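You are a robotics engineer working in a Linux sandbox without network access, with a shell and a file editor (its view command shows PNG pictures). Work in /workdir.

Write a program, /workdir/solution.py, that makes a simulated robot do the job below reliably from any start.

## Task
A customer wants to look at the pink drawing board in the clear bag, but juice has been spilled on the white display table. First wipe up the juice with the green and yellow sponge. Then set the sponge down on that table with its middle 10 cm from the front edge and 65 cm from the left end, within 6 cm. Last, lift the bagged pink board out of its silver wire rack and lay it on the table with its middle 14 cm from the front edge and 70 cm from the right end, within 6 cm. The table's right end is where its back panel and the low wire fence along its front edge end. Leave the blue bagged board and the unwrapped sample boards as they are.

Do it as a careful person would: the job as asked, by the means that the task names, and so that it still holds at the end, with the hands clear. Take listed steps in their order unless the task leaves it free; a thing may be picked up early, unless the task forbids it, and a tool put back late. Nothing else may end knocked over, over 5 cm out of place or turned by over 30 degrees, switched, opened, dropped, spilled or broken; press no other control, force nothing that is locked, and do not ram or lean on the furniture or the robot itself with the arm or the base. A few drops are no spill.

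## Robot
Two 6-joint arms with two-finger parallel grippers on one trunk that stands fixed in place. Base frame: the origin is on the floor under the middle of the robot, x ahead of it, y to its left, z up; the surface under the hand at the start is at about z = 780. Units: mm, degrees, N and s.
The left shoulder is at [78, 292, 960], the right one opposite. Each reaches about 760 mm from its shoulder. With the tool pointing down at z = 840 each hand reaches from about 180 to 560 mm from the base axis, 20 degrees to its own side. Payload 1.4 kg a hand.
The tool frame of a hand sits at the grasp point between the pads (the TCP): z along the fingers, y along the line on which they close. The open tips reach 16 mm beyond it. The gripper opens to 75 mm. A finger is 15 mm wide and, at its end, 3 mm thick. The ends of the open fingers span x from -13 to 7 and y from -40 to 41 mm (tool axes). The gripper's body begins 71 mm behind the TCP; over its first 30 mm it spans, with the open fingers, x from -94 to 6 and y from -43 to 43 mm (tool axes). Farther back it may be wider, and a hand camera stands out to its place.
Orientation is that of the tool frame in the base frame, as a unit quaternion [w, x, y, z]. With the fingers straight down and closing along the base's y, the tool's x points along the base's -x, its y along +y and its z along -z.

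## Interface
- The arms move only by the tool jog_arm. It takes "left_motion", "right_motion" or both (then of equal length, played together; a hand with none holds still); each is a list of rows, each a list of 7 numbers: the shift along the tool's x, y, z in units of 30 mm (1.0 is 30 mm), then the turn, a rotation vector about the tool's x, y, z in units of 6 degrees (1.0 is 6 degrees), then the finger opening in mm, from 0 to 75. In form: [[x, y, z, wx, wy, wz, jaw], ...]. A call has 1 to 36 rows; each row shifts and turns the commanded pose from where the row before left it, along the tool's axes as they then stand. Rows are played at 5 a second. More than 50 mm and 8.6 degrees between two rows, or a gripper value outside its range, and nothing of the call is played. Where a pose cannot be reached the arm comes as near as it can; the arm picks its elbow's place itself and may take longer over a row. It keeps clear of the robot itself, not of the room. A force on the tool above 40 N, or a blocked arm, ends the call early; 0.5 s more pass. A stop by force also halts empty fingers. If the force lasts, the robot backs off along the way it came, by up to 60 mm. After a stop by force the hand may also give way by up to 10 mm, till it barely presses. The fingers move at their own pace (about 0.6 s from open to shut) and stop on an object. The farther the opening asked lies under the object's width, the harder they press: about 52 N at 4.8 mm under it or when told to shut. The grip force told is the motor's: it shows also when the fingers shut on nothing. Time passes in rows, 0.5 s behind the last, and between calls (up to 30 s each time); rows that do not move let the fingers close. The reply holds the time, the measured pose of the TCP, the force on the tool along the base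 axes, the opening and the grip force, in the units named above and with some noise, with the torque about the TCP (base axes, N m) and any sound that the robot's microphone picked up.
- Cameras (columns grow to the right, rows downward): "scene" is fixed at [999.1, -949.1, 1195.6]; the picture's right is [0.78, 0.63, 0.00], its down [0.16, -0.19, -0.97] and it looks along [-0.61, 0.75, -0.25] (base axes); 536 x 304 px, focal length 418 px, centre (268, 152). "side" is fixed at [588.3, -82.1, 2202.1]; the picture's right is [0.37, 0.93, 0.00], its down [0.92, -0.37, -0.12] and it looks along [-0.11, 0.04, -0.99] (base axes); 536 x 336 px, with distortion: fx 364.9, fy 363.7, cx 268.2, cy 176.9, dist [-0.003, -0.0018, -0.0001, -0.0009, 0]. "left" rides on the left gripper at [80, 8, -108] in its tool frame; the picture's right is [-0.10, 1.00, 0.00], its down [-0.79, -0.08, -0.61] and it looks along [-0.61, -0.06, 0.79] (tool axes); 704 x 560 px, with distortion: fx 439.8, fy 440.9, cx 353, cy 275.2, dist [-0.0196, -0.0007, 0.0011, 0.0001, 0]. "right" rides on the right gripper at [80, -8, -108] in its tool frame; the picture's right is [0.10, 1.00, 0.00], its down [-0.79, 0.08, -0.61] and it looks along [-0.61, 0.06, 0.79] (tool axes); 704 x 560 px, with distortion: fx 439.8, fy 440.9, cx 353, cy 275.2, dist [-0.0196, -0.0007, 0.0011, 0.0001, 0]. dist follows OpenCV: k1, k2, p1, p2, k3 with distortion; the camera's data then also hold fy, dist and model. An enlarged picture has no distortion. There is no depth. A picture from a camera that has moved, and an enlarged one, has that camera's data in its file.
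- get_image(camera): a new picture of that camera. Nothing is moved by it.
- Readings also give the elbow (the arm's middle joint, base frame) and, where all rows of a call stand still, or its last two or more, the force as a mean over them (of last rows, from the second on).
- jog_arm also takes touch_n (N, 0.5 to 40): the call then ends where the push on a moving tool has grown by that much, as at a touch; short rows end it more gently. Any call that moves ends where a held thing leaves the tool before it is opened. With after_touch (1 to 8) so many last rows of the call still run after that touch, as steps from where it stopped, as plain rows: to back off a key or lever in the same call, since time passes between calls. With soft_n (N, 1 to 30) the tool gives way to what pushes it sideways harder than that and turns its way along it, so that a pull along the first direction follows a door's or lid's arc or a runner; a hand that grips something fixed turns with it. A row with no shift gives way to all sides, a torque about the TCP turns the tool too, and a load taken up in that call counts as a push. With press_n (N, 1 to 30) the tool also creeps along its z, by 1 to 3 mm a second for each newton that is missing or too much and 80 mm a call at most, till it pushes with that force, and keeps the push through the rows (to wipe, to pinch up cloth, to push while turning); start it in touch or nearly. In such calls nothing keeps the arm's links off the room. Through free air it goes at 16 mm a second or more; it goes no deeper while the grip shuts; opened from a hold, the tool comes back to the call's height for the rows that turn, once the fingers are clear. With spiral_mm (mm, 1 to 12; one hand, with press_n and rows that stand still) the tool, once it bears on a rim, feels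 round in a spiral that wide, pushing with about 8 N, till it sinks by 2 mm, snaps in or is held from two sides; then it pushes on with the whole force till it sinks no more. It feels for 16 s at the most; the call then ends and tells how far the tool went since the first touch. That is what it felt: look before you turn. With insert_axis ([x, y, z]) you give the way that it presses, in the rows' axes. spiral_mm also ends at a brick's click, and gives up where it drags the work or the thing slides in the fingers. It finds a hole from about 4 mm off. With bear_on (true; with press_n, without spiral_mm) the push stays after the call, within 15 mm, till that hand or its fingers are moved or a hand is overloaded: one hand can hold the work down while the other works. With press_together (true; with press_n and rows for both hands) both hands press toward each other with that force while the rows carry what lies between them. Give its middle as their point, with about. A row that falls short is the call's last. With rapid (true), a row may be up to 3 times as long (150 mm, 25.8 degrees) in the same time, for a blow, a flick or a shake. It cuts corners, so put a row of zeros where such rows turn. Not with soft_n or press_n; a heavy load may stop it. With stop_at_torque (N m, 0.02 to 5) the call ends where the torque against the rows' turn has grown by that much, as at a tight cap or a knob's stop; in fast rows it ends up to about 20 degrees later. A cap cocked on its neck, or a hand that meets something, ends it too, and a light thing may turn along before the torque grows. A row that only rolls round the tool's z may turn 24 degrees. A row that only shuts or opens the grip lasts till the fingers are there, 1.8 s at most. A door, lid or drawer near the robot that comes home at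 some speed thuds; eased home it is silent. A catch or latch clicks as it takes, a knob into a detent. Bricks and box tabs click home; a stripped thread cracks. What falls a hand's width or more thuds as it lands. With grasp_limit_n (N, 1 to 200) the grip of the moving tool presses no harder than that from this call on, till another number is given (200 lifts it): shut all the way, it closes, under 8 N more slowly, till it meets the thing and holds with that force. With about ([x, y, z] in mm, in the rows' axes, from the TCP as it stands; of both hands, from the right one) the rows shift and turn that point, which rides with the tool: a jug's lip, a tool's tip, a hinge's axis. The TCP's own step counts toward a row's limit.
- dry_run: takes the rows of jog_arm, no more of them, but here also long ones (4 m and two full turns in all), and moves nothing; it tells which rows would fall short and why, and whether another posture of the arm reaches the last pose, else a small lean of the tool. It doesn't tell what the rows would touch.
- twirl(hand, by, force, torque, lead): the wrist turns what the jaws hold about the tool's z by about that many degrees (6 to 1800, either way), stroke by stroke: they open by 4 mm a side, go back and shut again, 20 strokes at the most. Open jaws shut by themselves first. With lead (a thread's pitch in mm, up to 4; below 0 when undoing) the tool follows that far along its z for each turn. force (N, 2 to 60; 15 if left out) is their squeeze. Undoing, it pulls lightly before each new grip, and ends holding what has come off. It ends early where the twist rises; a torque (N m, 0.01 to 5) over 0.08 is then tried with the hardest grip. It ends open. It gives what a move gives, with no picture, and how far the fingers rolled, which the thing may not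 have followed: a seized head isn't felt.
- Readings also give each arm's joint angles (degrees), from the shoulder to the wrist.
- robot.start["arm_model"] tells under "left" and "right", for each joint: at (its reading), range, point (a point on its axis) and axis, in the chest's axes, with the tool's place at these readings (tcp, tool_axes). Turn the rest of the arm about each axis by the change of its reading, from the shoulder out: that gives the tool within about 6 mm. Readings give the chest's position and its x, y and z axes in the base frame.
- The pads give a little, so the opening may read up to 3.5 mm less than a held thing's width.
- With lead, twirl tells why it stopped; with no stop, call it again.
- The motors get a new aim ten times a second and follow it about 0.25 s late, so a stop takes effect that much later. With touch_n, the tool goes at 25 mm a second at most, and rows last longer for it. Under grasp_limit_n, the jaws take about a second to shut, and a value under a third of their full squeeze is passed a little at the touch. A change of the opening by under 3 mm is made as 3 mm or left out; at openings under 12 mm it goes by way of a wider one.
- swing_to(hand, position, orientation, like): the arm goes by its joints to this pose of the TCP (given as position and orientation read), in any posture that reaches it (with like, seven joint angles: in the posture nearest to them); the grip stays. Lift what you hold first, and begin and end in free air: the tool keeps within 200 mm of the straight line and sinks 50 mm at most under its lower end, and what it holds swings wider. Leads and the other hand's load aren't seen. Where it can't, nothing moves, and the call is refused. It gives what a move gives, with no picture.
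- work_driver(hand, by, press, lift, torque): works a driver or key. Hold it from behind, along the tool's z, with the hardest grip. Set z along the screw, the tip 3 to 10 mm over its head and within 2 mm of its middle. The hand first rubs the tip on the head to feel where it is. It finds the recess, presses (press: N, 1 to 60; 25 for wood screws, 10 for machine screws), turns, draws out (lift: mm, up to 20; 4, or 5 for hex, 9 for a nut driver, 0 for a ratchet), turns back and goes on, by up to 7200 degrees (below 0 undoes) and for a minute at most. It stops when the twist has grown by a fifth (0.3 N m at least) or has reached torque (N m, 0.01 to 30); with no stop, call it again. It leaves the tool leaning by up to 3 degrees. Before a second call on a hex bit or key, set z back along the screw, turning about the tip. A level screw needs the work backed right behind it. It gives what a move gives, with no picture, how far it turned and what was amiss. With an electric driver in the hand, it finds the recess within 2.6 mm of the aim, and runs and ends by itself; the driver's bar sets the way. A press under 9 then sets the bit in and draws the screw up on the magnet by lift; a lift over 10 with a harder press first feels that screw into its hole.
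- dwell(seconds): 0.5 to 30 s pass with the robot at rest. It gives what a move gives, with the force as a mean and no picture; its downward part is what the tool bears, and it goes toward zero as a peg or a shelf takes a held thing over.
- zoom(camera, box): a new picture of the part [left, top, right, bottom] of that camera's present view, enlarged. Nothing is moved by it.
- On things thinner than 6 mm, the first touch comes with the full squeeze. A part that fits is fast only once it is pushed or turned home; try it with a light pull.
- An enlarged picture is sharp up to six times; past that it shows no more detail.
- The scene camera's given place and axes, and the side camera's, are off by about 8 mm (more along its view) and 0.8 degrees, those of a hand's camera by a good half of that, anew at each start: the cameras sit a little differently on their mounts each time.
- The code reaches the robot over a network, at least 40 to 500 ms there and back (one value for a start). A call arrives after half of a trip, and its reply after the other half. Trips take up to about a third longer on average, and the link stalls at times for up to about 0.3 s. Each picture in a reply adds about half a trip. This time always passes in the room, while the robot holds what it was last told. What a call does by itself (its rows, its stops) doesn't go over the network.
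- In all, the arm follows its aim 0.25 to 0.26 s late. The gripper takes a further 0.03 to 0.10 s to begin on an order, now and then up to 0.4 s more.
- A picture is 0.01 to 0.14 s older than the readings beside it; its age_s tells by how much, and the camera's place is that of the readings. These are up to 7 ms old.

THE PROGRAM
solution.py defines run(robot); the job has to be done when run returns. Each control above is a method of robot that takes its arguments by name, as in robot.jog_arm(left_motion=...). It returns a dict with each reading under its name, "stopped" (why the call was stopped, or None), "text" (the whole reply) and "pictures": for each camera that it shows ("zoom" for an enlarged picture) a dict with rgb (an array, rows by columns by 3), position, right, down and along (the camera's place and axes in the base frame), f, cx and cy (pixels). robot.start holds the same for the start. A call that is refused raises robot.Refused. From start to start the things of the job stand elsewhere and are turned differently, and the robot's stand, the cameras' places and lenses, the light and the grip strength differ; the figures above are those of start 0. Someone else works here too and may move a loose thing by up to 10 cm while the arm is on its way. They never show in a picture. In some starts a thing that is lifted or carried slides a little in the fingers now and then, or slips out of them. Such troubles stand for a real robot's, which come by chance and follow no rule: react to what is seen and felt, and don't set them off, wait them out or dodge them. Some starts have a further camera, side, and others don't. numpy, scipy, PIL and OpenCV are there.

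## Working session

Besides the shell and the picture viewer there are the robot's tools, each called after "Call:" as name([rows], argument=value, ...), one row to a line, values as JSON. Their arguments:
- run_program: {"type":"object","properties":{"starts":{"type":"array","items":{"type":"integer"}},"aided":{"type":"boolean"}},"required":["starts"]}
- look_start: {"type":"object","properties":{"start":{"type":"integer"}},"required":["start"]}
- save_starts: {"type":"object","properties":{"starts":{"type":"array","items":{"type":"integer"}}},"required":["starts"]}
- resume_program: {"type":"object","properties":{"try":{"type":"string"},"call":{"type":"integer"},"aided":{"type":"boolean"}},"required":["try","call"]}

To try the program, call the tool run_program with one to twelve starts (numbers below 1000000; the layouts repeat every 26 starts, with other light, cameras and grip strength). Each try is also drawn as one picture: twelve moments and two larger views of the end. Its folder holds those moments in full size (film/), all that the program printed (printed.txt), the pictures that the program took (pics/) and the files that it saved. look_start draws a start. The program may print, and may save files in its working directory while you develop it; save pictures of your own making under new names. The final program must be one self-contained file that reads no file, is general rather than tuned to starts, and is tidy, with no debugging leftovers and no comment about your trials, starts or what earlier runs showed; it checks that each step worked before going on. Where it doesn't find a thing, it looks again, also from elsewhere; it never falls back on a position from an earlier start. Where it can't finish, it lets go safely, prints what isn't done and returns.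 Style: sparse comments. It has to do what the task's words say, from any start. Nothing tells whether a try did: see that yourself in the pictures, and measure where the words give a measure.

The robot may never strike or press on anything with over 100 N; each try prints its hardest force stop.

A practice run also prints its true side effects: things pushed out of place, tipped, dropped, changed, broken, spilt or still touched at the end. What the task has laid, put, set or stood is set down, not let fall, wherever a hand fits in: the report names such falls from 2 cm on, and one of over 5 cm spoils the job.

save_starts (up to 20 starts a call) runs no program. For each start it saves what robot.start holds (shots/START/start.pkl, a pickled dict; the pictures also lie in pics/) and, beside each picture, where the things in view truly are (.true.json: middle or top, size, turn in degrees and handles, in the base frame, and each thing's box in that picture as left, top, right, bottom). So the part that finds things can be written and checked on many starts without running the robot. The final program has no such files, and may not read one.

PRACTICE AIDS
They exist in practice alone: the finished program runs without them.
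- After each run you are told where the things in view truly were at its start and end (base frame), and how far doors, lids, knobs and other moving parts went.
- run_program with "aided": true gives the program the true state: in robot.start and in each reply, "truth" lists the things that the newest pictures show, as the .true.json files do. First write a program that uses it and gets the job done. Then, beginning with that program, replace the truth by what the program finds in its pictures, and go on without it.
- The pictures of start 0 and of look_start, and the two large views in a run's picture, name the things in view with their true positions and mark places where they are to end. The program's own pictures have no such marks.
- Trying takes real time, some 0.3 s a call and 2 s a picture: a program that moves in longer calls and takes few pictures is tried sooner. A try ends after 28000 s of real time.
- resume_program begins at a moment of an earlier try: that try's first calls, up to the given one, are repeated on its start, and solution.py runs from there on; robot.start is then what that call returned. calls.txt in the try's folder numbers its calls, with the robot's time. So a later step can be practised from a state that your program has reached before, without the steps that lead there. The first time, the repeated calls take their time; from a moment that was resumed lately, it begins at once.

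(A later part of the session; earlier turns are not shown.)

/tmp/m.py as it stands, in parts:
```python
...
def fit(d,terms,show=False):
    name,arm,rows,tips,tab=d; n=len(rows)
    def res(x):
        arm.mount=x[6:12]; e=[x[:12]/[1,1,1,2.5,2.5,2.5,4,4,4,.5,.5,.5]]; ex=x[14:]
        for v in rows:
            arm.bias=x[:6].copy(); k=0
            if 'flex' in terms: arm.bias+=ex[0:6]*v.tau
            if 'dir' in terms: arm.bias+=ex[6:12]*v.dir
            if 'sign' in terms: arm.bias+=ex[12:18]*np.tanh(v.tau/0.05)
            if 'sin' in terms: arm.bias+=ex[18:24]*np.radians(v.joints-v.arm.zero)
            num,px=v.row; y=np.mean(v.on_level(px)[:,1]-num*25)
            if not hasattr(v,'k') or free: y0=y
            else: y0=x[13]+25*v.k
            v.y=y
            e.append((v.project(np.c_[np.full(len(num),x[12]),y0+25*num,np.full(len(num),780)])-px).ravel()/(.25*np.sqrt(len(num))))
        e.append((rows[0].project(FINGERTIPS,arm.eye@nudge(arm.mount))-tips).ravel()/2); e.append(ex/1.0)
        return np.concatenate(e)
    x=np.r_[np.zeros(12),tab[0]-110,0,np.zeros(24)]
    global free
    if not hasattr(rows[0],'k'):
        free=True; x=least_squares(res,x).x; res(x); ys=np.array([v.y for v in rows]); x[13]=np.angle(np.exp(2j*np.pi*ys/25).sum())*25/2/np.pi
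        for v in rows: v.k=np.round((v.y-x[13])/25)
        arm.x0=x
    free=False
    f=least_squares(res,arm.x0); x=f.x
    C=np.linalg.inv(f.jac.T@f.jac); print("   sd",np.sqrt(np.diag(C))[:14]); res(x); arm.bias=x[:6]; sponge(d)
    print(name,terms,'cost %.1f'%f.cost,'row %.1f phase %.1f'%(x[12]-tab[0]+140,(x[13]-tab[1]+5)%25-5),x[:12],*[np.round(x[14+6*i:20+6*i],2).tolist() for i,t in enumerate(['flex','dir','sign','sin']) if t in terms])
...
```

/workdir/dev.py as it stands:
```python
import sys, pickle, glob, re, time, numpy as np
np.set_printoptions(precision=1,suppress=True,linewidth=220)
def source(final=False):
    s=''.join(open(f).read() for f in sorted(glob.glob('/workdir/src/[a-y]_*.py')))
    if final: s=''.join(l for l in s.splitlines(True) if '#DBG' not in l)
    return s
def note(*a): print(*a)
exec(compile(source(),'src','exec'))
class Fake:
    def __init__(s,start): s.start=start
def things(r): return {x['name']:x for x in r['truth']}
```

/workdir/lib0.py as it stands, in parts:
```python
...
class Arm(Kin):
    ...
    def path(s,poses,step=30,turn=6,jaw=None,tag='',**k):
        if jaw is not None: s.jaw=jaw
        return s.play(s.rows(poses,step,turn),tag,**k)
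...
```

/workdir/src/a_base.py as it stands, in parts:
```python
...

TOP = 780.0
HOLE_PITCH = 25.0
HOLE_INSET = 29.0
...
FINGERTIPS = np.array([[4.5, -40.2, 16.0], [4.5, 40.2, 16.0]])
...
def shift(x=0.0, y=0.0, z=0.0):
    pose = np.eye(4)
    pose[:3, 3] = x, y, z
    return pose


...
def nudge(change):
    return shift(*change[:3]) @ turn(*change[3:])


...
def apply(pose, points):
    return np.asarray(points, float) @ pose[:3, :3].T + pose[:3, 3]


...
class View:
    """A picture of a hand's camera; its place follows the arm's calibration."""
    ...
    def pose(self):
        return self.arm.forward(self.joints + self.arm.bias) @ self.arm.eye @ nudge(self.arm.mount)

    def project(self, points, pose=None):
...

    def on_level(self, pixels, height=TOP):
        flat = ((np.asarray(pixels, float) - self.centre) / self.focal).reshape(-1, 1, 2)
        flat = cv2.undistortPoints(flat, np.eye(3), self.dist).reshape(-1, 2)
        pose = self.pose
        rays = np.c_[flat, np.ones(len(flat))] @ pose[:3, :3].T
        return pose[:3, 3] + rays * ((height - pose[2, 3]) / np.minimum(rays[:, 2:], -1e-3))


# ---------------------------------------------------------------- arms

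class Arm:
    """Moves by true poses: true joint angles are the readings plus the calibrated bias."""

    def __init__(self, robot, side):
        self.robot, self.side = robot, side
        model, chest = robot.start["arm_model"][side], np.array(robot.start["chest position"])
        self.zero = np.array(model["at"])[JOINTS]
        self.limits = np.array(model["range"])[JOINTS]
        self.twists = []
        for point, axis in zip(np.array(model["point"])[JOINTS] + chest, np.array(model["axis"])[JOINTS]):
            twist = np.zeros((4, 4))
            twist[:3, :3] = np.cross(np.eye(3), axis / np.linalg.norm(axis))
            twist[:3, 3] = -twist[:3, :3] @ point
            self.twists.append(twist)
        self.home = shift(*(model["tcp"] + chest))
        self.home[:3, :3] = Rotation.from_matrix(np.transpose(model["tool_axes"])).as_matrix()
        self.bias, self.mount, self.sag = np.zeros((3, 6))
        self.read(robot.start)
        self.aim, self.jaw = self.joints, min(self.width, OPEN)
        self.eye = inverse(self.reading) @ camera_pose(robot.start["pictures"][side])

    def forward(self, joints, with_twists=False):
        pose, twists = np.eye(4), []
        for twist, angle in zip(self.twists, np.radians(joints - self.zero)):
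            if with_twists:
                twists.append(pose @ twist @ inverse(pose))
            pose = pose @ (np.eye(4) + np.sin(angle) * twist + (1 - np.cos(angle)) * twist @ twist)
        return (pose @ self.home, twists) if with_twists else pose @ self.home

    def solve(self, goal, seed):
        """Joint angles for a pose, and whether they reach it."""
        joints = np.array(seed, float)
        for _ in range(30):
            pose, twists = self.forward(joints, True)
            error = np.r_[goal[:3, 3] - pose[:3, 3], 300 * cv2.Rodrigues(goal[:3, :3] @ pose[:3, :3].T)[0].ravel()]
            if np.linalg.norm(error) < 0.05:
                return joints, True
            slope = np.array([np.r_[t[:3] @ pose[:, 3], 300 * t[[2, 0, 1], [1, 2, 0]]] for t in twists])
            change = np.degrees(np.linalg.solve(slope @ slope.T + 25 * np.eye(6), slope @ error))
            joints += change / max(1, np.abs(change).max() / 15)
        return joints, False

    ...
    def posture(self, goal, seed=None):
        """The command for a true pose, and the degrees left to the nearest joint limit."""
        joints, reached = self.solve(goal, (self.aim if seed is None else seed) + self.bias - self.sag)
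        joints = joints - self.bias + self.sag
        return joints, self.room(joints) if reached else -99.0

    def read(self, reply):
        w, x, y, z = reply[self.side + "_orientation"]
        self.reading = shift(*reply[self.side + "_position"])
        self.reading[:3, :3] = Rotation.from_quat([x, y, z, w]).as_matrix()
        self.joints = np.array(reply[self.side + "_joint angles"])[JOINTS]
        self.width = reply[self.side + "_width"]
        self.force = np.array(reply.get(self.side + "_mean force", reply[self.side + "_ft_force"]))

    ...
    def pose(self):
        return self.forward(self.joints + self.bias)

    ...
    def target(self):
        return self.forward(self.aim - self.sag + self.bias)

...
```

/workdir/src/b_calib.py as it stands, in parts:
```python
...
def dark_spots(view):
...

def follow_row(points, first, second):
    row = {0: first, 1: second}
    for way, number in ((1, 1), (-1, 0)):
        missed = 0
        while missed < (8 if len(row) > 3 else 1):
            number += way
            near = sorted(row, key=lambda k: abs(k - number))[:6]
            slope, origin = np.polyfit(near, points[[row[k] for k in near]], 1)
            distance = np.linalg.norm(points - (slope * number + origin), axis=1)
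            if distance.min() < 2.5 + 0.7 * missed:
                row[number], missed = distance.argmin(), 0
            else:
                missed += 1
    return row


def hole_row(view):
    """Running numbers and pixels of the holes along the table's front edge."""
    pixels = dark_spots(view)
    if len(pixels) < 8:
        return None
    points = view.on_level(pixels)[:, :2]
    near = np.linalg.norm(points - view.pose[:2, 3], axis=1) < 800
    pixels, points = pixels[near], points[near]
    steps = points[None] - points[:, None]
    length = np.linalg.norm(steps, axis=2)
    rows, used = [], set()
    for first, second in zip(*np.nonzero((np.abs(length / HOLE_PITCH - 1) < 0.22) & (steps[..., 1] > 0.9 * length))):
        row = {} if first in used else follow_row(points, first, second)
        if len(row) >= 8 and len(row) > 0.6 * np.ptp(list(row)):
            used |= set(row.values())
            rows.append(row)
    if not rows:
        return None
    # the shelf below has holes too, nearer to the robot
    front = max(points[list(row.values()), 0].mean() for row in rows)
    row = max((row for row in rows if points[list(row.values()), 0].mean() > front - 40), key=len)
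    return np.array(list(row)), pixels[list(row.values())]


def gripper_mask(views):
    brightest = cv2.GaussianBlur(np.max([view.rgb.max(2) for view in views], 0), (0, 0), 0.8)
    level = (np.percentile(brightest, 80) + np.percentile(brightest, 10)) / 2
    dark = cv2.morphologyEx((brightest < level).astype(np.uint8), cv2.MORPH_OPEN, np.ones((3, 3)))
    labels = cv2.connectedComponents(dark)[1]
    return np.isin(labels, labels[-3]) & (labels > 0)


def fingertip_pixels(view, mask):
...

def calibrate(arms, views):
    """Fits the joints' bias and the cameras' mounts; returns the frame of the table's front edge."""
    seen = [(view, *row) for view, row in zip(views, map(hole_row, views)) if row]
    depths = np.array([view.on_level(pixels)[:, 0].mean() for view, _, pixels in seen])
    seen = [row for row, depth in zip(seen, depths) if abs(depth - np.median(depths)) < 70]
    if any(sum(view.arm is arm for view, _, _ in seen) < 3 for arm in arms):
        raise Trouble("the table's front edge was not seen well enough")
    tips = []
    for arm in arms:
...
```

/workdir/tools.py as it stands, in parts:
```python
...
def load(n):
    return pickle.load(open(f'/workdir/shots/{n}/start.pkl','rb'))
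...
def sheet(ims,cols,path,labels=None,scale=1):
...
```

```bash
cd /workdir; sed -i 's/^for terms in .*/for terms in ([\x27dir\x27,\x27z\x27],[\x27dir\x27,\x27z\x27,\x27tilt\x27]):/' /tmp/m.py
sed -i 's/e.append((v.project(np.c_\[np.full(len(num),x\[12\]),y0+25\*num,np.full(len(num),780)\])-px)/e.append((v.project(apply(shift(0,0,960)@turn(ex[1]*("tilt" in terms),ex[2]*("tilt" in terms),0)@shift(0,0,-960),np.c_[np.full(len(num),x[12]),y0+25*num,np.full(len(num),780+8*ex[0]*("z" in terms))]))-px)/; s/; sponge(d)/; print("   z",8*x[14],"tilt",x[15:17],"sd",np.sqrt(np.diag(C))[14:17]*[8,1,1])/' /tmp/m.py
python /tmp/m.py | grep -v '^ \[\|^\[\[\|^runs\|   sd'
```

```text
   z 1.228792151845412 tilt [ 0. -0.] sd [1. 1. 1.]
_start0l ['dir', 'z'] cost 22.3 row 27.1 phase 9.5 [ 1.3  0.  -0.2  0.4  4.  -2.5 -5.6  3.7  5.6 -0.2  0.  -0.3] [-0.12, 0.05, 0.01, -0.03, -0.09, 0.01]
   z -2.583958811027017 tilt [-0. -0.] sd [1.5 1.  1. ]
_start0r ['dir', 'z'] cost 16.0 row 26.8 phase 5.2 [ -0.4   0.8   0.2  -0.8  -1.2   0.3   2.5   4.8 -12.    0.2  -0.1  -0. ] [-0.11, 0.0, -0.04, 0.02, -0.09, 0.04]
   z -5.776958584411595 tilt [0. 0.] sd [1.2 1.  1. ]
start14l ['dir', 'z'] cost 30.2 row 13.4 phase 1.5 [-0.5  1.1  0.3  2.6 -0.9  2.9 -4.6  2.2 -5.6  0.3 -0.1 -0.3] [-0.16, -0.01, 0.0, -0.01, -0.13, -0.03]
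   z -3.36789241215633 tilt [ 0. -0.] sd [1.1 1.  1. ]
start20l ['dir', 'z'] cost 23.8 row 34.9 phase 6.9 [ 0.2  0.7 -0.5 -1.5  1.1 -0.5 -1.   1.1 -2.8  0.1  0.3  0.2] [-0.11, 0.02, -0.01, -0.03, -0.13, 0.0]
   z -2.5265985384271743 tilt [ 0. -0.] sd [1.6 1.  1. ]
start20r ['dir', 'z'] cost 10.3 row 17.9 phase 10.3 [ 0.2  1.4 -0.3  1.  -0.8  3.1  1.9  4.3  0.3  0.4  0.2 -0. ] [-0.09, -0.18, 0.03, 0.04, -0.08, -0.0]
   z -5.723255617234064 tilt [ 0. -0.] sd [1. 1. 1.]
_start3l ['dir', 'z'] cost 17.6 row 31.8 phase 2.5 [ 0.6  0.9  0.  -1.5  1.5  4.3 -0.9  7.7 -1.9 -0.1  0.4  0.1] [-0.12, -0.01, 0.0, -0.02, -0.08, 0.0]
   z -1.5195702906925979 tilt [-0. -0.] sd [3.9 1.  1. ]
_start3r ['dir', 'z'] cost 4.4 row 30.4 phase 1.7 [ 0.4  0.6 -0.5 -0.8  1.6 -1.9  0.4  6.4 -2.6 -0.4 -0.3 -0.3] [-0.12, 0.06, -0.01, -0.07, -0.02, -0.04]
   z 0.630065782231308 tilt [-0.  0.] sd [0.9 1.  1. ]
_start4l ['dir', 'z'] cost 18.9 row 22.2 phase 4.8 [ 0.2  0.4 -0.2  1.3  0.7  0.8  0.3 -2.7  3.8  0.6  0.2 -0.2] [-0.12, 0.01, 0.02, -0.02, -0.1, 0.02]
   z -1.6043292715835453 tilt [-0. -0.] sd [1.6 1.  1. ]
_start4r ['dir', 'z'] cost 6.9 row 28.0 phase 1.8 [ 0.2  0.5 -0.  -0.7  1.5 -1.7 -0.9 -2.7  7.8 -0.2 -0.1 -0.1] [0.07, -0.09, -0.09, 0.01, -0.12, -0.02]

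   z 0.66956707312137 tilt [ 0.  -0.1] sd [5.4 0.  0.7]
_start0l ['dir', 'z', 'tilt'] cost 22.3 row 26.8 phase 9.4 [ 1.3  0.  -0.2  0.4  4.1 -2.5 -5.6  3.7  5.6 -0.2  0.  -0.3] [-0.12, 0.05, 0.01, -0.03, -0.09, 0.01]
   z -0.7136615512899446 tilt [0.1 0.1] sd [5.6 0.2 0.8]
_start0r ['dir', 'z', 'tilt'] cost 15.8 row 27.2 phase 5.1 [ -0.4   0.7   0.1  -0.7  -1.2   0.4   2.5   4.8 -12.1   0.2  -0.1   0. ] [-0.11, 0.0, -0.04, 0.02, -0.08, 0.04]
   z -2.868672741340859 tilt [-0.   0.4] sd [5.7 0.  0.7]
start14l ['dir', 'z', 'tilt'] cost 29.9 row 14.6 phase 1.6 [-0.5  1.1  0.2  2.6 -0.9  2.9 -4.5  2.2 -5.6  0.3 -0.1 -0.4] [-0.16, -0.02, -0.0, -0.01, -0.14, -0.03]
   z -1.7634606755201498 tilt [0.1 0.2] sd [5.8 0.  0.7]
start20l ['dir', 'z', 'tilt'] cost 20.4 row 35.7 phase 6.1 [ 0.3  0.6 -0.4 -1.6  1.2 -0.3 -1.1  1.1 -2.7  0.1  0.3  0.3] [-0.12, 0.02, -0.01, -0.03, -0.12, -0.0]
   z 0.5402360452537502 tilt [ 0.3 -0.1] sd [5.9 0.2 0.7]
start20r ['dir', 'z', 'tilt'] cost 9.4 row 17.4 phase 10.3 [ 0.3  1.  -0.6  1.3 -0.9  3.1  2.   4.4  0.3  0.4  0.2  0. ] [-0.07, -0.19, 0.04, 0.03, -0.06, -0.02]
   z -3.0827402888601507 tilt [-0.   0.4] sd [5.5 0.  0.7]
_start3l ['dir', 'z', 'tilt'] cost 17.4 row 32.9 phase 2.6 [ 0.5  0.9  0.  -1.5  1.5  4.2 -0.9  7.7 -1.9 -0.1  0.4  0. ] [-0.12, -0.01, 0.0, -0.02, -0.08, 0.0]
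   z 0.09915483722176487 tilt [ 0.2 -0. ] sd [6.2 0.5 0.8]
_start3r ['dir', 'z', 'tilt'] cost 4.2 row 30.2 phase 1.5 [ 0.5  0.3 -0.5 -0.7  1.5 -1.9  0.4  6.4 -2.6 -0.4 -0.4 -0.3] [-0.13, 0.06, -0.0, -0.07, 0.0, -0.04]
   z 0.34309448185114244 tilt [ 0. -0.] sd [5.4 0.  0.7]
_start4l ['dir', 'z', 'tilt'] cost 18.9 row 22.1 phase 4.8 [ 0.2  0.4 -0.2  1.3  0.7  0.8  0.3 -2.7  3.8  0.6  0.2 -0.2] [-0.12, 0.02, 0.02, -0.02, -0.1, 0.02]
   z -0.5215019451828298 tilt [0.1 0.1] sd [5.8 0.4 0.8]
_start4r ['dir', 'z', 'tilt'] cost 6.9 row 28.2 phase 1.7 [ 0.2  0.4 -0.  -0.6  1.5 -1.7 -0.9 -2.7  7.8 -0.2 -0.1 -0. ] [0.06, -0.08, -0.08, 0.01, -0.12, -0.03]
```

```bash
cd /workdir; python - <<'E'
s=open('src/a_base.py').read()
s=s.replace('''TOP = 780.0
''','''TABLE_HEIGHT = 780.0
''')
s=s.replace("height=TOP","height=0.0")
s=s.replace('''    """Moves by true poses: true joint angles are the readings plus the calibrated bias."""''','''    """Works in the table's frame: x from its front edge, y to the left, z from its top."""''')
s=s.replace('''        self.bias, self.mount, self.sag = np.zeros((3, 6))
''','''        self.bias, self.mount, self.sag = np.zeros((3, 6))
        self.origin = np.array([0.0, 0.0, TABLE_HEIGHT])
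''')
s=s.replace('''    def solve(self, goal, seed):''','''    def true(self, joints):
        return shift(*-self.origin) @ self.forward(joints + self.bias)

    def solve(self, goal, seed):''')
s=s.replace("self.arm.forward(self.joints + self.arm.bias) @","self.arm.true(self.joints) @")
s=s.replace("self.solve(goal, (self.aim if","self.solve(shift(*self.origin) @ goal, (self.aim if")
s=s.replace("return self.forward(self.joints + self.bias)","return self.true(self.joints)")
s=s.replace("return self.forward(self.aim - self.sag + self.bias)","return self.true(self.aim - self.sag)")
s=s.replace('''

# ---------------------------------------------------------------- arms''','''
    def sample(self, image, points):
        """The image's values at points in space, and which of the points are in clear sight."""
        pixels = self.project(points).astype(np.float32)
        clear = cv2.remap((~self.arm.hidden).astype(np.uint8), pixels, None, cv2.INTER_NEAREST) > 0
        return cv2.remap(image, pixels, None, cv2.INTER_LINEAR), clear


def grid(xs, ys, height=0.0):
    return np.stack(np.meshgrid(xs, ys, [height], indexing="ij"), -1)[:, :, 0].astype(float)


# ---------------------------------------------------------------- arms''')
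open('src/a_base.py','w').write(s)
s=open('src/b_calib.py').read()
s=s[:s.index('def calibrate')]+'''def calibrate(arm, views):
    """Fits the joints' bias, the camera's mount and the table's place to the holes and the fingertips."""
    seen = [(view, *row) for view, row in zip(views, map(hole_row, views)) if row]
    depths = np.array([view.on_level(pixels)[:, 0].mean() for view, _, pixels in seen])
    seen = [row for row, depth in zip(seen, depths) if abs(depth - np.median(depths)) < 70]
    if len(seen) < 4:
        return False
    mask = gripper_mask(views)
    tips = fingertip_pixels(views[0], mask)
    arm.hidden = cv2.dilate(mask.astype(np.uint8), np.ones((9, 9))) > 0
    spread = np.array([3, 1, 1, 2.5, 2.5, 2.5, 5, 5, 5, 0.5, 0.5, 0.5])

    def residuals(values, tie):
        arm.bias, arm.mount = values[:6], values[6:12]
        front, rise, phase = values[12:15]
        arm.origin = np.array([front, 0, TABLE_HEIGHT + rise])
        errors = [values[:12] / spread, [rise / 5]]
        errors.append((views[0].project(FINGERTIPS, arm.eye @ nudge(arm.mount)) - tips).ravel() / 2)
        for (view, numbers, pixels), first in zip(seen, values[15:]):
            holes = np.outer(first + numbers * HOLE_PITCH, [0, 1, 0]) + [HOLE_INSET, 0, 0]
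            errors.append((view.project(holes) - pixels).ravel() / (0.3 * np.sqrt(len(numbers))))
            errors.append([tie * np.sin((first - phase) * np.pi / HOLE_PITCH)])
        return np.concatenate(errors)

    firsts = [np.mean(view.on_level(pixels)[:, 1] - numbers * HOLE_PITCH) for view, numbers, pixels in seen]
    values = np.r_[np.zeros(12), arm.origin[0] + np.median(depths) - HOLE_INSET, 0, 0, firsts]
    values = least_squares(residuals, values, args=(0,), loss="soft_l1", f_scale=2).x
    values[14] = np.angle(np.exp(2j * np.pi * values[15:] / HOLE_PITCH).sum()) * HOLE_PITCH / (2 * np.pi)
    note('phases', (values[15:] - values[14] + 12.5) % 25 - 12.5, 'front', values[12:15])  #DBG
    fit = least_squares(residuals, values, args=(7,), loss="soft_l1", f_scale=2)
    residuals(fit.x, 0)
    note(arm.side, 'calibrated', 'cost', round(fit.cost, 1), fit.x[:15], 'tips', fit.fun[13:17] * 2, [(len(n), float(np.abs(v.project(np.outer(o + n * HOLE_PITCH, [0, 1, 0]) + [HOLE_INSET, 0, 0]) - p).max().round(1))) for (v, n, p), o in zip(seen, fit.x[15:])])  #DBG
    return fit.cost < 12 * len(seen)
'''
s=s.replace('''                missed += 1
    return row
''','''                missed += 1
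    while len(row) > 5:
        numbers, places = list(row), points[list(row.values())]
        stray = np.linalg.norm(np.vander(numbers, 3) @ np.polyfit(numbers, places, 2) - places, axis=1)
        if stray.max() < 1.5:
            break
        del row[numbers[stray.argmax()]]
    return row
''')
open('src/b_calib.py','w').write(s)
E
cat >> dev.py <<'E'
def survey007():
    for run in sorted(glob.glob('/workdir/runs/007*')):
        try: L=pickle.load(open(run+'/log.pkl','rb'))
        except Exception as e: continue
        if L[-1][0]!='start': continue
        st=L[-1][2]
        arms={s:Arm(Fake(st),s) for s in('left','right')}; V=[]
        for i in range(22):
            tag,cam,r,last=L[i]; arms[cam].read(last); V.append(View(arms[cam],r['pictures'][cam]))
        yield run[-7:],things(st),arms,V
def topview(v,x0,x1,y0,y1,z=0,res=1.,marks=100):
    import cv2
    xs,ys=np.arange(x1,x0,-res),np.arange(y1,y0,-res); im,ok=v.sample(v.rgb,grid(xs,ys,z))
    if marks:
        for x in range(int(np.ceil(x0/marks))*marks,int(x1),marks):
            r=int((x1-x)/res); cv2.putText(im,str(x),(0,r),0,0.4,(255,0,0),1)
            for y in range(int(np.ceil(y0/marks))*marks,int(y1),marks):
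                c=int((y1-y)/res); cv2.drawMarker(im,(c,r),(255,0,0),cv2.MARKER_CROSS,5); cv2.putText(im,str(y),(c-10,12),0,0.4,(255,0,0),1)
    return im
from tools import sheet
E
cat > /tmp/t.py <<'E'
import sys; sys.path.insert(0,'/workdir')
from dev import *
A=[];B=[];C=[]
for name,T,arms,V in survey007():
    print(name,T['display table front']['top']); dy=T['display table front']['top'][1]-400
    for sel in([0,1,4,6,7,8,9],[11,12,13,15,16,17]): print(calibrate(V[sel[0]].arm,[V[i] for i in sel]))
    for i in (1,2,10): A.append(topview(V[i],-80,250,850+dy,1250+dy))
    for i in (18,19,20): B.append(topview(V[i],200,900,-900+dy,-450+dy,res=2))
    for i in (12,16,17): C.append(topview(V[i],-60,140,-330+dy,70+dy))
sheet(A,3,'view/a.png');sheet(B,6,'view/b.png');sheet(C,3,'view/c.png')
E
python /tmp/t.py
```

```text
_start0 [535.0, 400.0, 780.0]
phases [ 0.1  0.6 -1.3  0.3  0.6  0.9 -1.2] front [392.6   2.1   9.7]
left calibrated cost 10.9 [  1.1   0.1  -0.4   0.6   3.9  -2.6  -6.    2.7   4.8  -0.4   0.   -0.1 392.2   1.7   9.7] tips [-0.8  0.5 -0.4 -0.7] [(24, 0.6), (28, 0.5), (22, 0.9), (25, 0.5), (24, 0.6), (22, 0.5), (20, 1.0)]
True
phases [ 1.9  1.3  1.7 -1.4 -3.8 -0.1] front [393.5  -2.8   4.3]
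right calibrated cost 11.8 [ -0.7   0.9  -0.2  -0.5  -1.5   0.1   2.8   4.8 -11.9   0.2  -0.2  -0.1 392.4  -1.7   5.4] tips [ 2.  -0.4 -1.2 -0.8] [(20, 0.7), (30, 0.6), (21, 0.5), (17, 0.5), (8, 0.5), (25, 1.1)]
True
start14 [585.0, 350.0, 780.0]
phases [-1.6  0.4 -1.   0.5  1.6  1.1 -1. ] front [428.8  -2.7   1.5]
left calibrated cost 14.3 [ -0.5   1.1  -0.3   3.1  -0.8   3.   -4.7   0.8  -6.7  -0.   -0.2  -0.3 428.5  -2.9   1.5] tips [-0.5 -0.2  0.1 -1.1] [(28, 0.9), (20, 0.5), (21, 1.3), (21, 1.0), (12, 1.1), (25, 0.7), (22, 0.8)]
True
FalseTraceback (most recent call last):
  File "/tmp/t.py", line 8, in <module>
    for i in (18,19,20): B.append(topview(V[i],200,900,-900+dy,-450+dy,res=2))
                                  ~~~~~~~^^^^^^^^^^^^^^^^^^^^^^^^^^^^^^^^^^^^
  File "/workdir/dev.py", line 24, in topview
    xs,ys=np.arange(x1,x0,-res),np.arange(y1,y0,-res); im,ok=v.sample(v.rgb,grid(xs,ys,z))
                                                             ~~~~~~~~^^^^^^^^^^^^^^^^^^^^^
  File "src", line 105, in sample
AttributeError: 'Arm' object has no attribute 'hidden'
```

View /workdir/view/a.png

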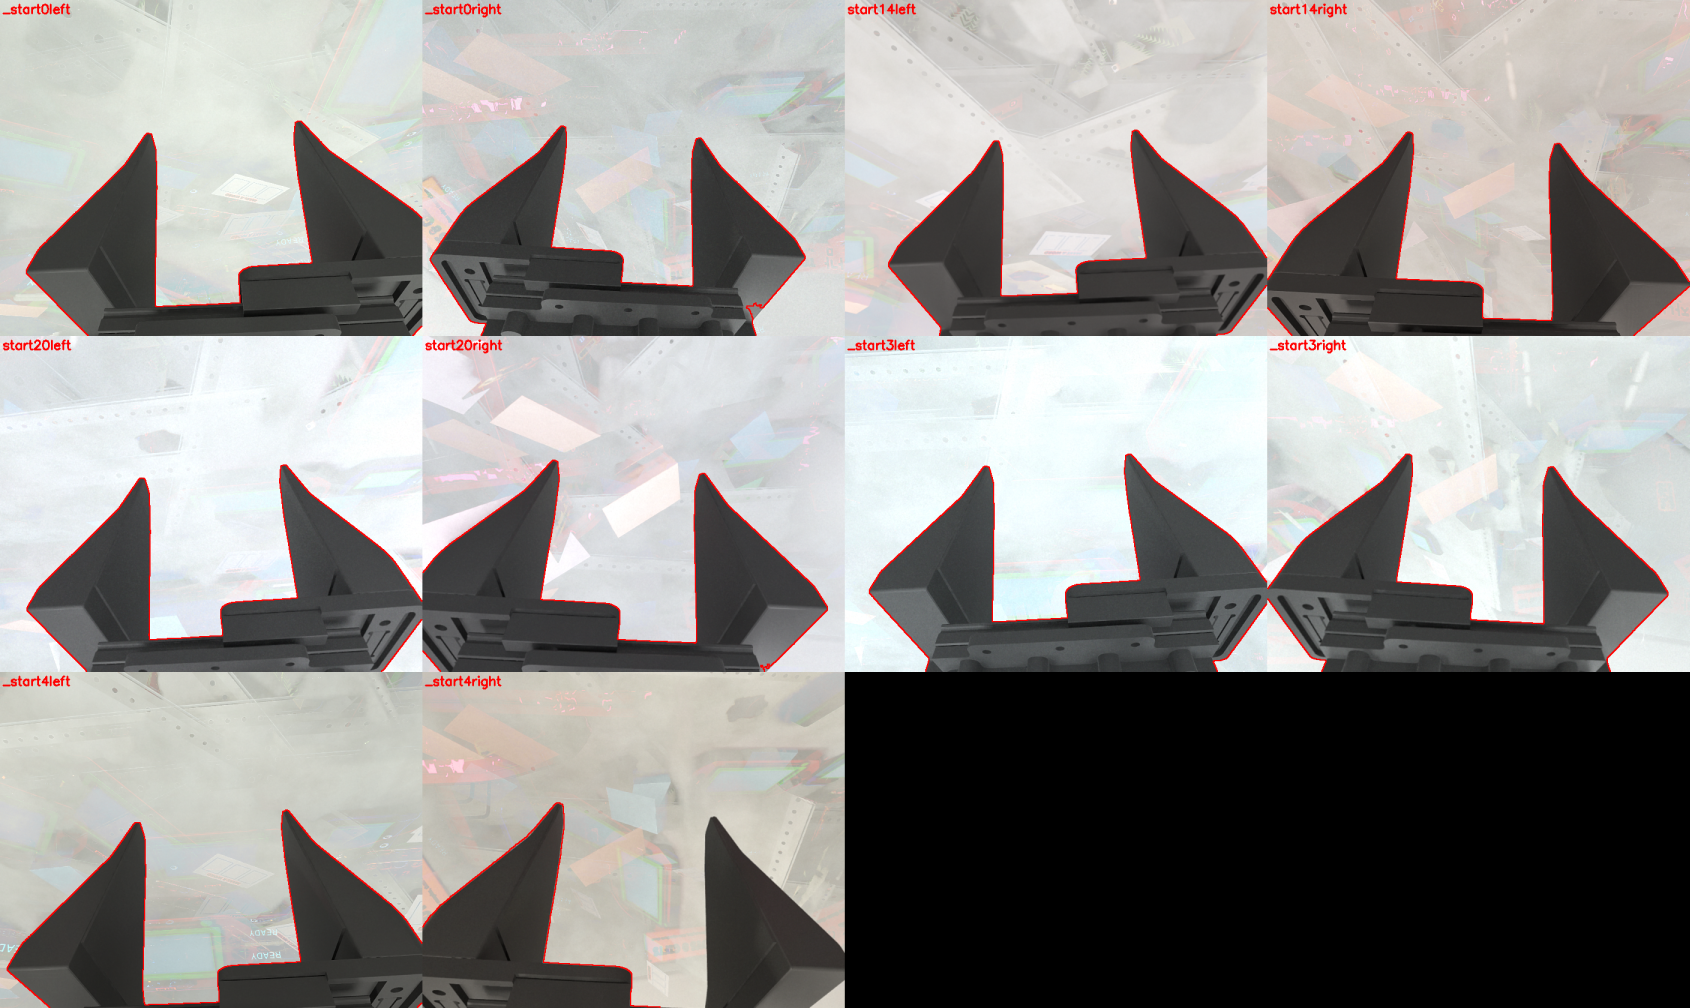

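View /workdir/view/b.png

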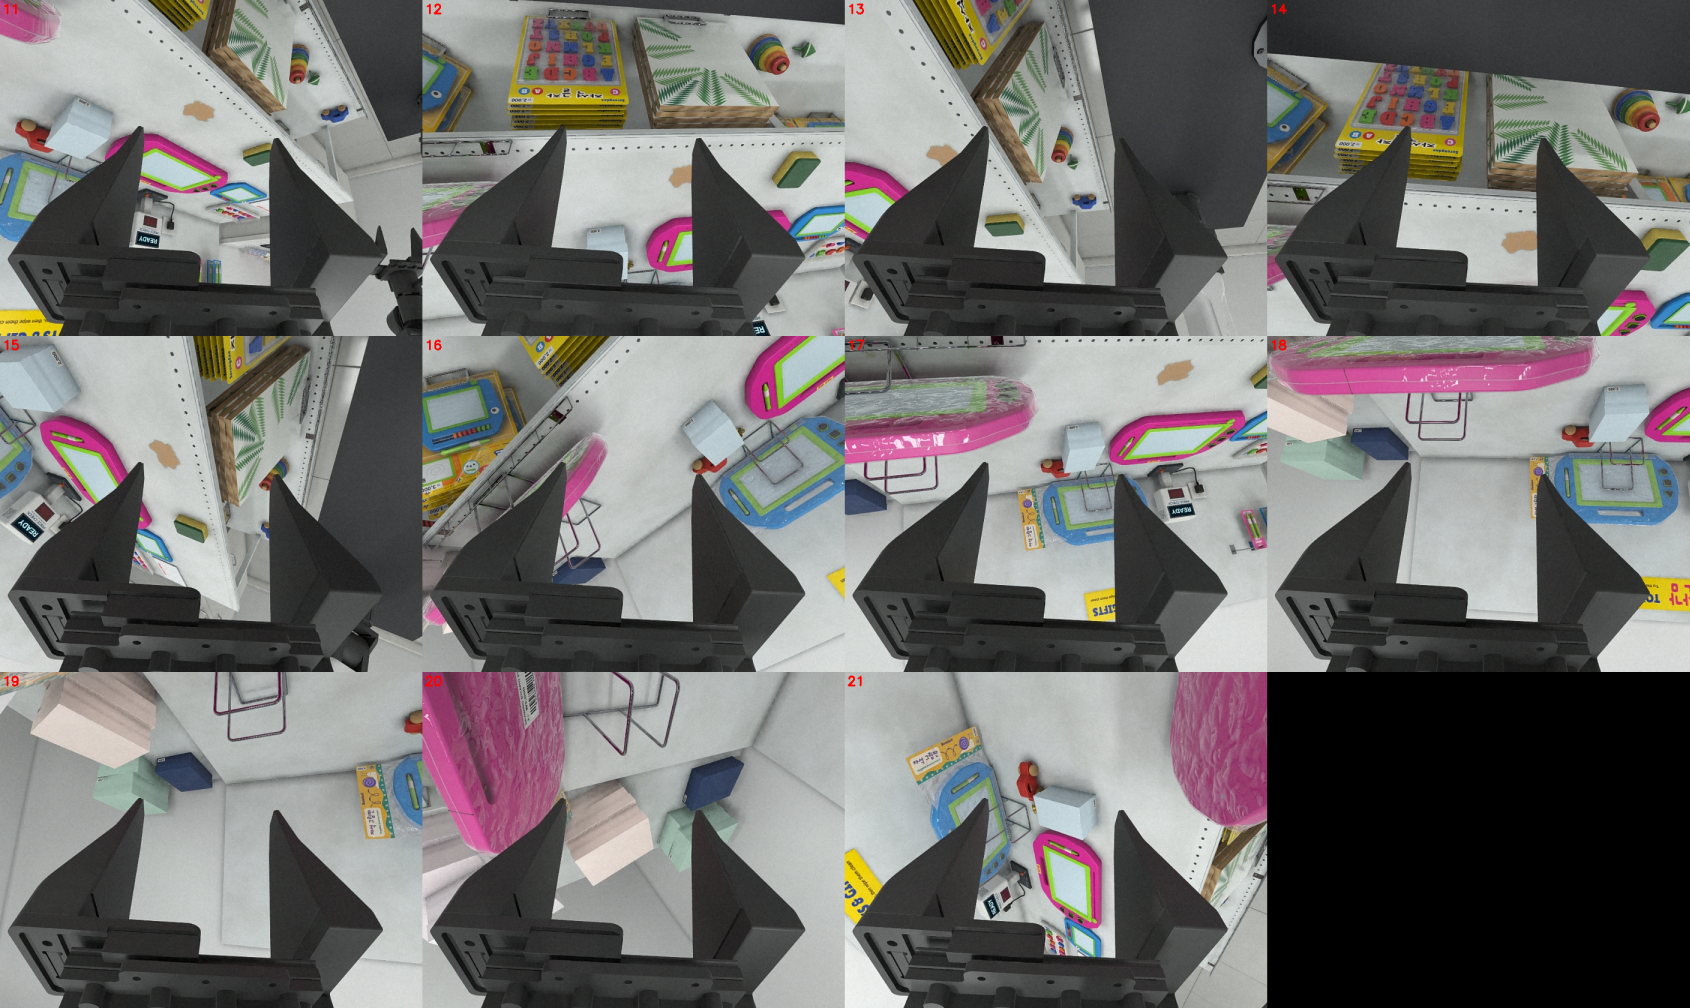

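View /workdir/view/c.png

```text
The path /workdir/view/c.png does not exist. Please provide a valid path.
```

```bash
cd /workdir; cat > /tmp/t.py <<'E'
import sys; sys.path.insert(0,'/workdir')
from dev import *
for name,T,arms,V in survey007():
    print(name,[len(hole_row(v)[0]) if hole_row(v) else 0 for v in V])
    if name=='start14':
        ims=[]
        for v in V[11:17]:
            im=v.rgb.copy()
            for u in dark_spots(v): cv2.circle(im,tuple(u.astype(int)),6,(0,0,255),1)
            h=hole_row(v)
            if h:
                for u in h[1]: cv2.circle(im,tuple(u.astype(int)),8,(255,0,0),1)
                P=v.on_level(h[1]); print(np.polyfit(h[0],P[:,:2],1).ravel())
            ims.append(im)
        sheet(ims,3,'view/a.png',scale=0.75)
E
python /tmp/t.py
```

```text
_start0 [24, 28, 24, 23, 22, 13, 25, 24, 22, 20, 22, 20, 30, 21, 12, 17, 8, 25, 0, 0, 0, 8]
start14 [28, 20, 20, 23, 21, 10, 21, 12, 25, 22, 19, 14, 22, 12, 10, 8, 0, 20, 13, 0, 0, 11]
[   3.5   29.1  484.7 -158. ]
[   1.8   25.3  196.1 -205.7]
[   3.6   27.7  460.1 -139. ]
[  4.5  26.7 459.1 -46.2]
[  1.4  25.  233.3 -95.7]
start20 [24, 24, 22, 21, 22, 16, 21, 18, 21, 21, 17, 15, 24, 15, 10, 17, 9, 26, 0, 0, 0, 0]
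_start3 [21, 25, 26, 18, 16, 11, 12, 13, 19, 19, 18, 16, 25, 14, 13, 14, 0, 0, 0, 0, 0, 0]
_start4 [25, 26, 24, 21, 21, 13, 20, 29, 20, 23, 23, 17, 28, 16, 18, 17, 0, 0, 0, 0, 0, 9]
```

View /workdir/view/a.png

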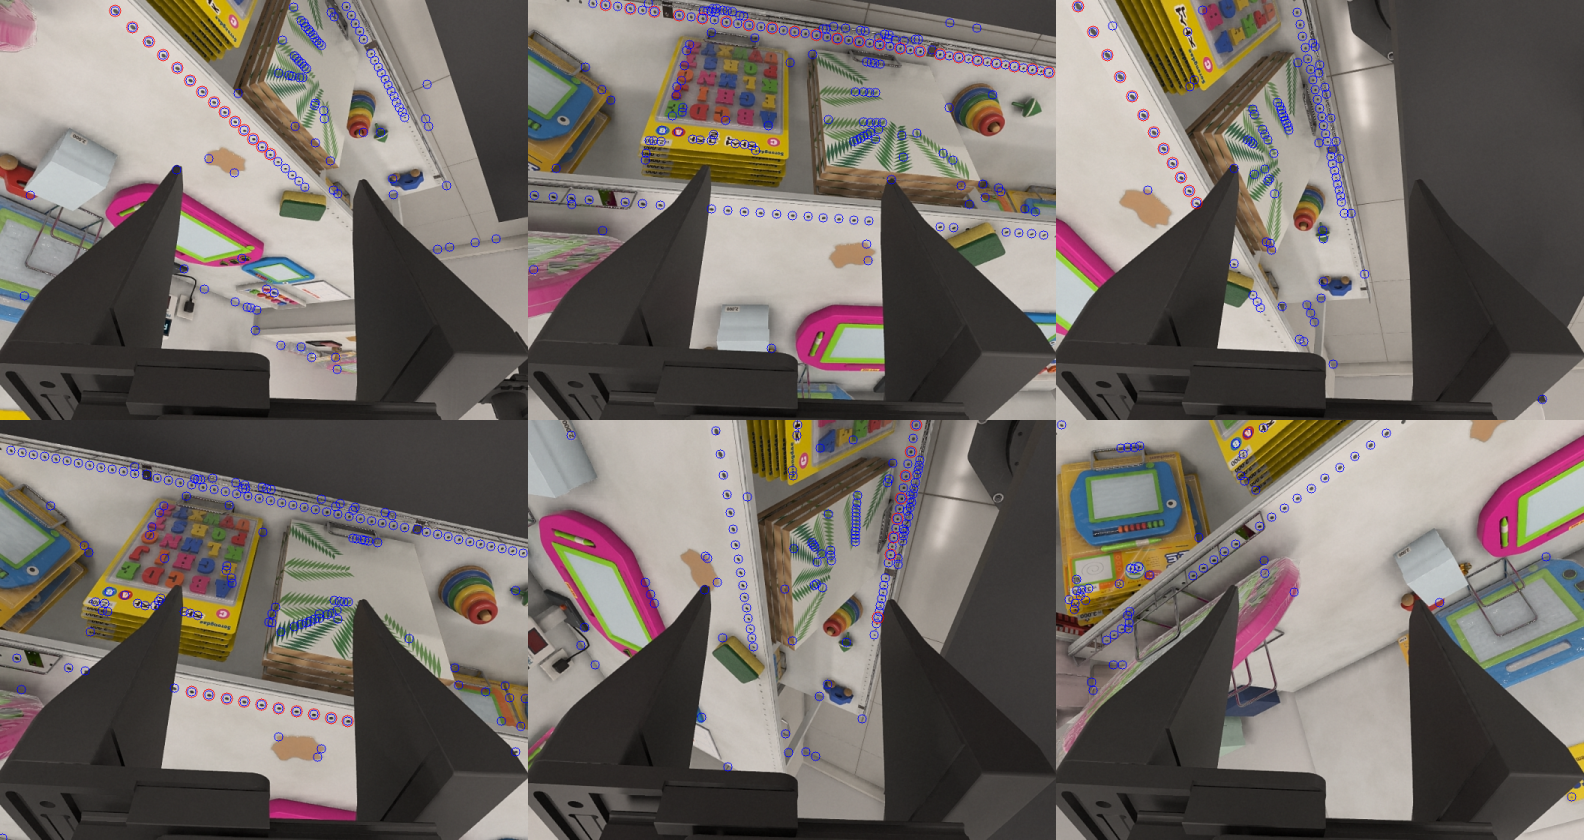

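```bash
cd /workdir; python - <<'E'
s=open('src/b_calib.py').read()
a=s.index('def follow_row'); b=s.index('def hole_row')
s=s[:a]+'''def row_model(row, points):
    """Where the hole of a given number lies, for evenly spaced holes seen in perspective."""
    k, places = np.array(list(row), float), points[list(row.values())]
    middle = places.mean(0)
    terms = np.c_[np.kron(np.c_[np.ones_like(k), k], np.eye(2)), -((places - middle) * k[:, None]).ravel()]
    fit = np.linalg.lstsq(np.r_[terms, [[0, 0, 0, 0, 40]]], np.r_[(places - middle).ravel(), 0], rcond=None)[0]
    return lambda number: middle + (fit[:2] + fit[2:4] * number) / (1 + fit[4] * number)


def follow_row(points, first, second):
    row = {0: first, 1: second}
    for way, number in ((1, 1), (-1, 0)):
        missed = 0
        while missed < (7 if len(row) > 5 else 1):
            number += way
            distance = np.linalg.norm(points - row_model(row, points)(number), axis=1)
            if distance.min() < 2.2:
                row[number], missed = distance.argmin(), 0
            else:
                missed += 1
    return row


'''+s[b:]
s=s.replace("- 1) < 0.22)","- 1) < 0.3)")
open('src/b_calib.py','w').write(s)
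E
cat > /tmp/t.py <<'E'
import sys; sys.path.insert(0,'/workdir')
from dev import *
for name,T,arms,V in survey007():
    t=time.time(); H=[hole_row(v) for v in V]
    print(name,[(len(h[0]),int(v.on_level(h[1])[:,0].mean())) if h else 0 for v,h in zip(V,H)],time.time()-t)
    if name=='start14': pickle.dump(gripper_mask(V[11:]),open('/tmp/mask.pkl','wb'))
E
python /tmp/t.py
cat > /tmp/d.py <<'E'
import sys; sys.path.insert(0,'/workdir')
from dev import *
mask=pickle.load(open('/tmp/mask.pkl','rb'))
st=pickle.load(open('shots/0/start.pkl','rb')); rng=np.random.default_rng(0)
for side in ('left','right'):
    arm=Arm(Fake(st),side); v=View(arm,st['pictures'][side]); hid=cv2.dilate((mask if side=='right' else mask[:,::-1]).astype('u1'),np.ones((31,31)))
    spread=np.array([3,1,1,2.5,2.5,2.5,5,5,5,.5,.5,.5,50,5,50])
    def setx(x,front): arm.bias=x[:6]; arm.mount=x[6:12]; arm.origin=np.array([front+x[12],x[14],780+x[13]])
    def jac(f):
        f0=f(np.zeros(15)); return np.array([(f(np.eye(15)[i]*0.01)-f0).ravel()/0.01 for i in range(15)]).T
    C=[]
    while len(C)<500:
        q=np.round(np.r_[rng.uniform(-45,55) if side=='left' else rng.uniform(15,65),rng.uniform(-30,35),rng.uniform(60,115),rng.uniform(45,82),rng.uniform(65,115),rng.uniform(-100,100)]/5)*5
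        q[3]=min(q[3],82)
        T=arm.forward(q); pts=apply(T,[[0,0,16],[110,0,-108],[-94,0,-71]])
        if (pts[:,2]<np.where(pts[:,1]<-70,1120,950)).any(): continue
        v.joints=q; infos=[]
        for front in(380,460):
            setx(np.zeros(15),front); H=np.c_[np.full(48,29),np.arange(48)*25-100,np.zeros(48)]
            px=v.project(H); d=H-v.pose[:3,3]; ok=(px>15).all(1)&(px<v.size-15).all(1)&(np.linalg.norm(d[:,:2],axis=1)<1.3*-d[:,2])
            ok[ok]&=hid[px[ok,1].astype(int),px[ok,0].astype(int)]==0
            if ok.sum()<14: break
            def f(x): setx(x,front); return v.project(H[ok])
            J=jac(f); Jq=J[:,:6]*0.15
            infos.append(J.T@np.linalg.solve(0.3**2*np.eye(len(J))+Jq@Jq.T,J))
        if len(infos)==2: C.append((q,infos[0]/2+infos[1]/2,ok.sum(),T[:3,3]))
    def f(x): setx(x,420); return v.project(FINGERTIPS,arm.eye@nudge(arm.mount))
    J=jac(f); I=np.diag(1/spread**2)+J.T@J/4
    tasks=[(20,55,55,80,90,20),(-10,45,70,60,90,-60)] if side=='left' else [(45,50,110,-80,100,-90),(-20,-5,100,45,90,-85)]
    Js=[]
    for q in tasks:
        def f(x): setx(x,420); return apply(arm.true(np.array(q,float)),[[0,0,0]])
        Js.append(jac(f))
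    Jt=np.vstack(Js); 
    for k in range(6):
        best=min(C,key=lambda c:np.trace(Jt@np.linalg.solve(I+c[1],Jt.T))); I=I+best[1]; C=[c for c in C if np.abs(c[0]-best[0]).max()>15]
        print(side,best[0],best[2],best[3],np.sqrt(np.diag(Jt@np.linalg.solve(I,Jt.T))),np.sqrt(np.diag(np.linalg.inv(I)))[:6].round(2).tolist())
E
time python /tmp/d.py
```

```text
_start0 [(24, 419), (28, 420), (24, 426), (23, 425), (22, 413), (13, 409), (25, 440), (24, 392), (22, 418), (20, 409), (22, 437), (20, 426), (30, 425), (21, 424), (15, 424), (17, 430), (8, 433), (25, 424), 0, 0, 0, (8, 424)] 0.5764825344085693
start14 [(28, 499), (20, 486), (20, 484), (23, 484), (15, 479), 0, (21, 487), (12, 494), (25, 504), (21, 494), (19, 477), (19, 516), (23, 493), (14, 487), (13, 469), (16, 500), (19, 475), (23, 552), (17, 548), 0, 0, (11, 386)] 0.6715047359466553
start20 [(19, 462), (24, 467), (22, 465), (21, 468), (22, 464), (17, 465), (21, 461), (18, 459), (17, 459), (22, 455), (17, 475), (15, 492), (24, 484), (15, 487), (10, 483), (17, 489), (9, 484), (26, 484), 0, 0, 0, 0] 0.5575494766235352
_start3 [(21, 405), (25, 425), (26, 414), (18, 413), (16, 403), (11, 414), (12, 404), (10, 427), (19, 403), (19, 398), (18, 419), (16, 394), (25, 396), (14, 398), (13, 392), (14, 404), 0, 0, 0, 0, 0, 0] 0.5109233856201172
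_start4 [(25, 439), (26, 444), (24, 441), (21, 435), (21, 432), (13, 430), (20, 426), (29, 439), (20, 441), (18, 433), (23, 446), (17, 408), (28, 413), (16, 413), (19, 416), (17, 411), 0, 0, 0, 0, 0, (9, 415)] 0.48586392402648926
left [ 10.  20.  85.  75. 100. -15.] 15 [382.  283.8 966.9] [6.  2.2 3.4 5.5 4.5 2.4] [1.86, 0.75, 0.86, 1.4, 0.51, 1.88]
left [-40.  20.  65.  75. 110. -10.] 16 [ 314.6  597.2 1060.6] [2.  1.3 2.1 1.6 1.3 2. ] [0.36, 0.52, 0.81, 0.78, 0.47, 0.54]
left [ 50.  -0. 100.  60. 115. -95.] 14 [ 366.5  105.6 1048.2] [1.2 1.  1.9 1.3 1.1 1.8] [0.27, 0.41, 0.76, 0.71, 0.22, 0.43]
left [-35.  15.  85.  75.  75. -65.] 16 [343.3 492.8 986. ] [1.  0.8 1.4 1.1 0.9 1.4] [0.22, 0.28, 0.73, 0.67, 0.2, 0.42]
left [ 25.  25.  75.  75. 100.  55.] 15 [400.9 133.5 970.6] [0.9 0.7 1.2 1.1 0.8 1.2] [0.21, 0.24, 0.73, 0.66, 0.17, 0.42]
left [-40.  -0. 105.  60.  65. -25.] 15 [319.3 447.8 983.7] [0.8 0.7 1.1 1.  0.7 1.1] [0.19, 0.21, 0.66, 0.6, 0.15, 0.41]
right [ 55.   5.  95.  45. 110. -95.] 15 [ 381.8  -11.4 1065.4] [ 9.4  8.2  4.7 11.8  7.5  2.7] [1.83, 0.83, 0.86, 1.51, 1.4, 1.6]
right [  25.  -30.   75.   75.   75. -100.] 19 [ 272.8 -199.6 1288. ] [4.9 3.4 3.  5.3 3.3 2. ] [0.96, 0.6, 0.7, 0.62, 0.83, 0.8]
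right [ 45.  30.  60.  70. 110. -75.] 19 [ 453.6  -43.3 1042.1] [3.1 2.2 2.3 3.4 2.2 1.8] [0.41, 0.5, 0.6, 0.54, 0.51, 0.55]
right [20.  0. 75. 80. 65. 30.] 17 [ 308.7 -113.7 1134.2] [2.5 1.8 1.9 3.1 1.8 1.5] [0.35, 0.46, 0.57, 0.5, 0.24, 0.53]
right [ 65. -10.  65.  55.  75. 100.] 15 [ 132.2   55.6 1340.5] [2.  1.6 1.7 2.5 1.6 1.4] [0.26, 0.36, 0.53, 0.41, 0.19, 0.48]
right [ 45.  10. 100.  50.  75.  95.] 16 [280.   40.5 984.2] [1.7 1.3 1.5 2.2 1.5 1.3] [0.23, 0.34, 0.43, 0.35, 0.17, 0.46]
real	0m7.929s
user	0m8.092s
sys	0m0.024s
```

```bash
cd /workdir; rm -f view/*.png; cat > /tmp/t.py <<'E'
import sys; sys.path.insert(0,'/workdir')
from dev import *
import dev; dev.note=lambda *a:None
A=[];B=[];C=[]
for name,T,arms,V in survey007():
    dy=T['display table front']['top'][1]-400
    for sel in([0,1,4,6,7,8,9],[11,12,13,14,15,16,17]): print(name,calibrate(V[sel[0]].arm,[V[i] for i in sel]),V[sel[0]].arm.origin,end='  ')
    print()
    A.append(np.vstack([topview(V[i],-80,220,900+dy,1220+dy) for i in (2,10)]))
    B.append(np.vstack([topview(V[i],200,900,-1000+dy,-360+dy,res=2) for i in (18,19)]))
    C.append(np.vstack([topview(V[i],-40,100,-300+dy,20+dy) for i in (17,)]))
sheet([np.vstack([a,b,c]) for a,b,c in zip(A,B,C)],5,'view/a.png')
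E
python /tmp/t.py
```

```text
_start0 True [392.2   0.  781.7]  _start0 True [392.6   0.  777.9]  
start14 True [428.3   0.  777.4]  start14 True [416.5   0.  778.2]  
start20 True [450.2   0.  777.9]  start20 True [434.5   0.  778.6]  
_start3 True [397.3   0.  776.5]  _start3 True [395.5   0.  776.8]  
_start4 True [387.2   0.  781.6]  _start4 True [394.8   0.  777.4]  
```

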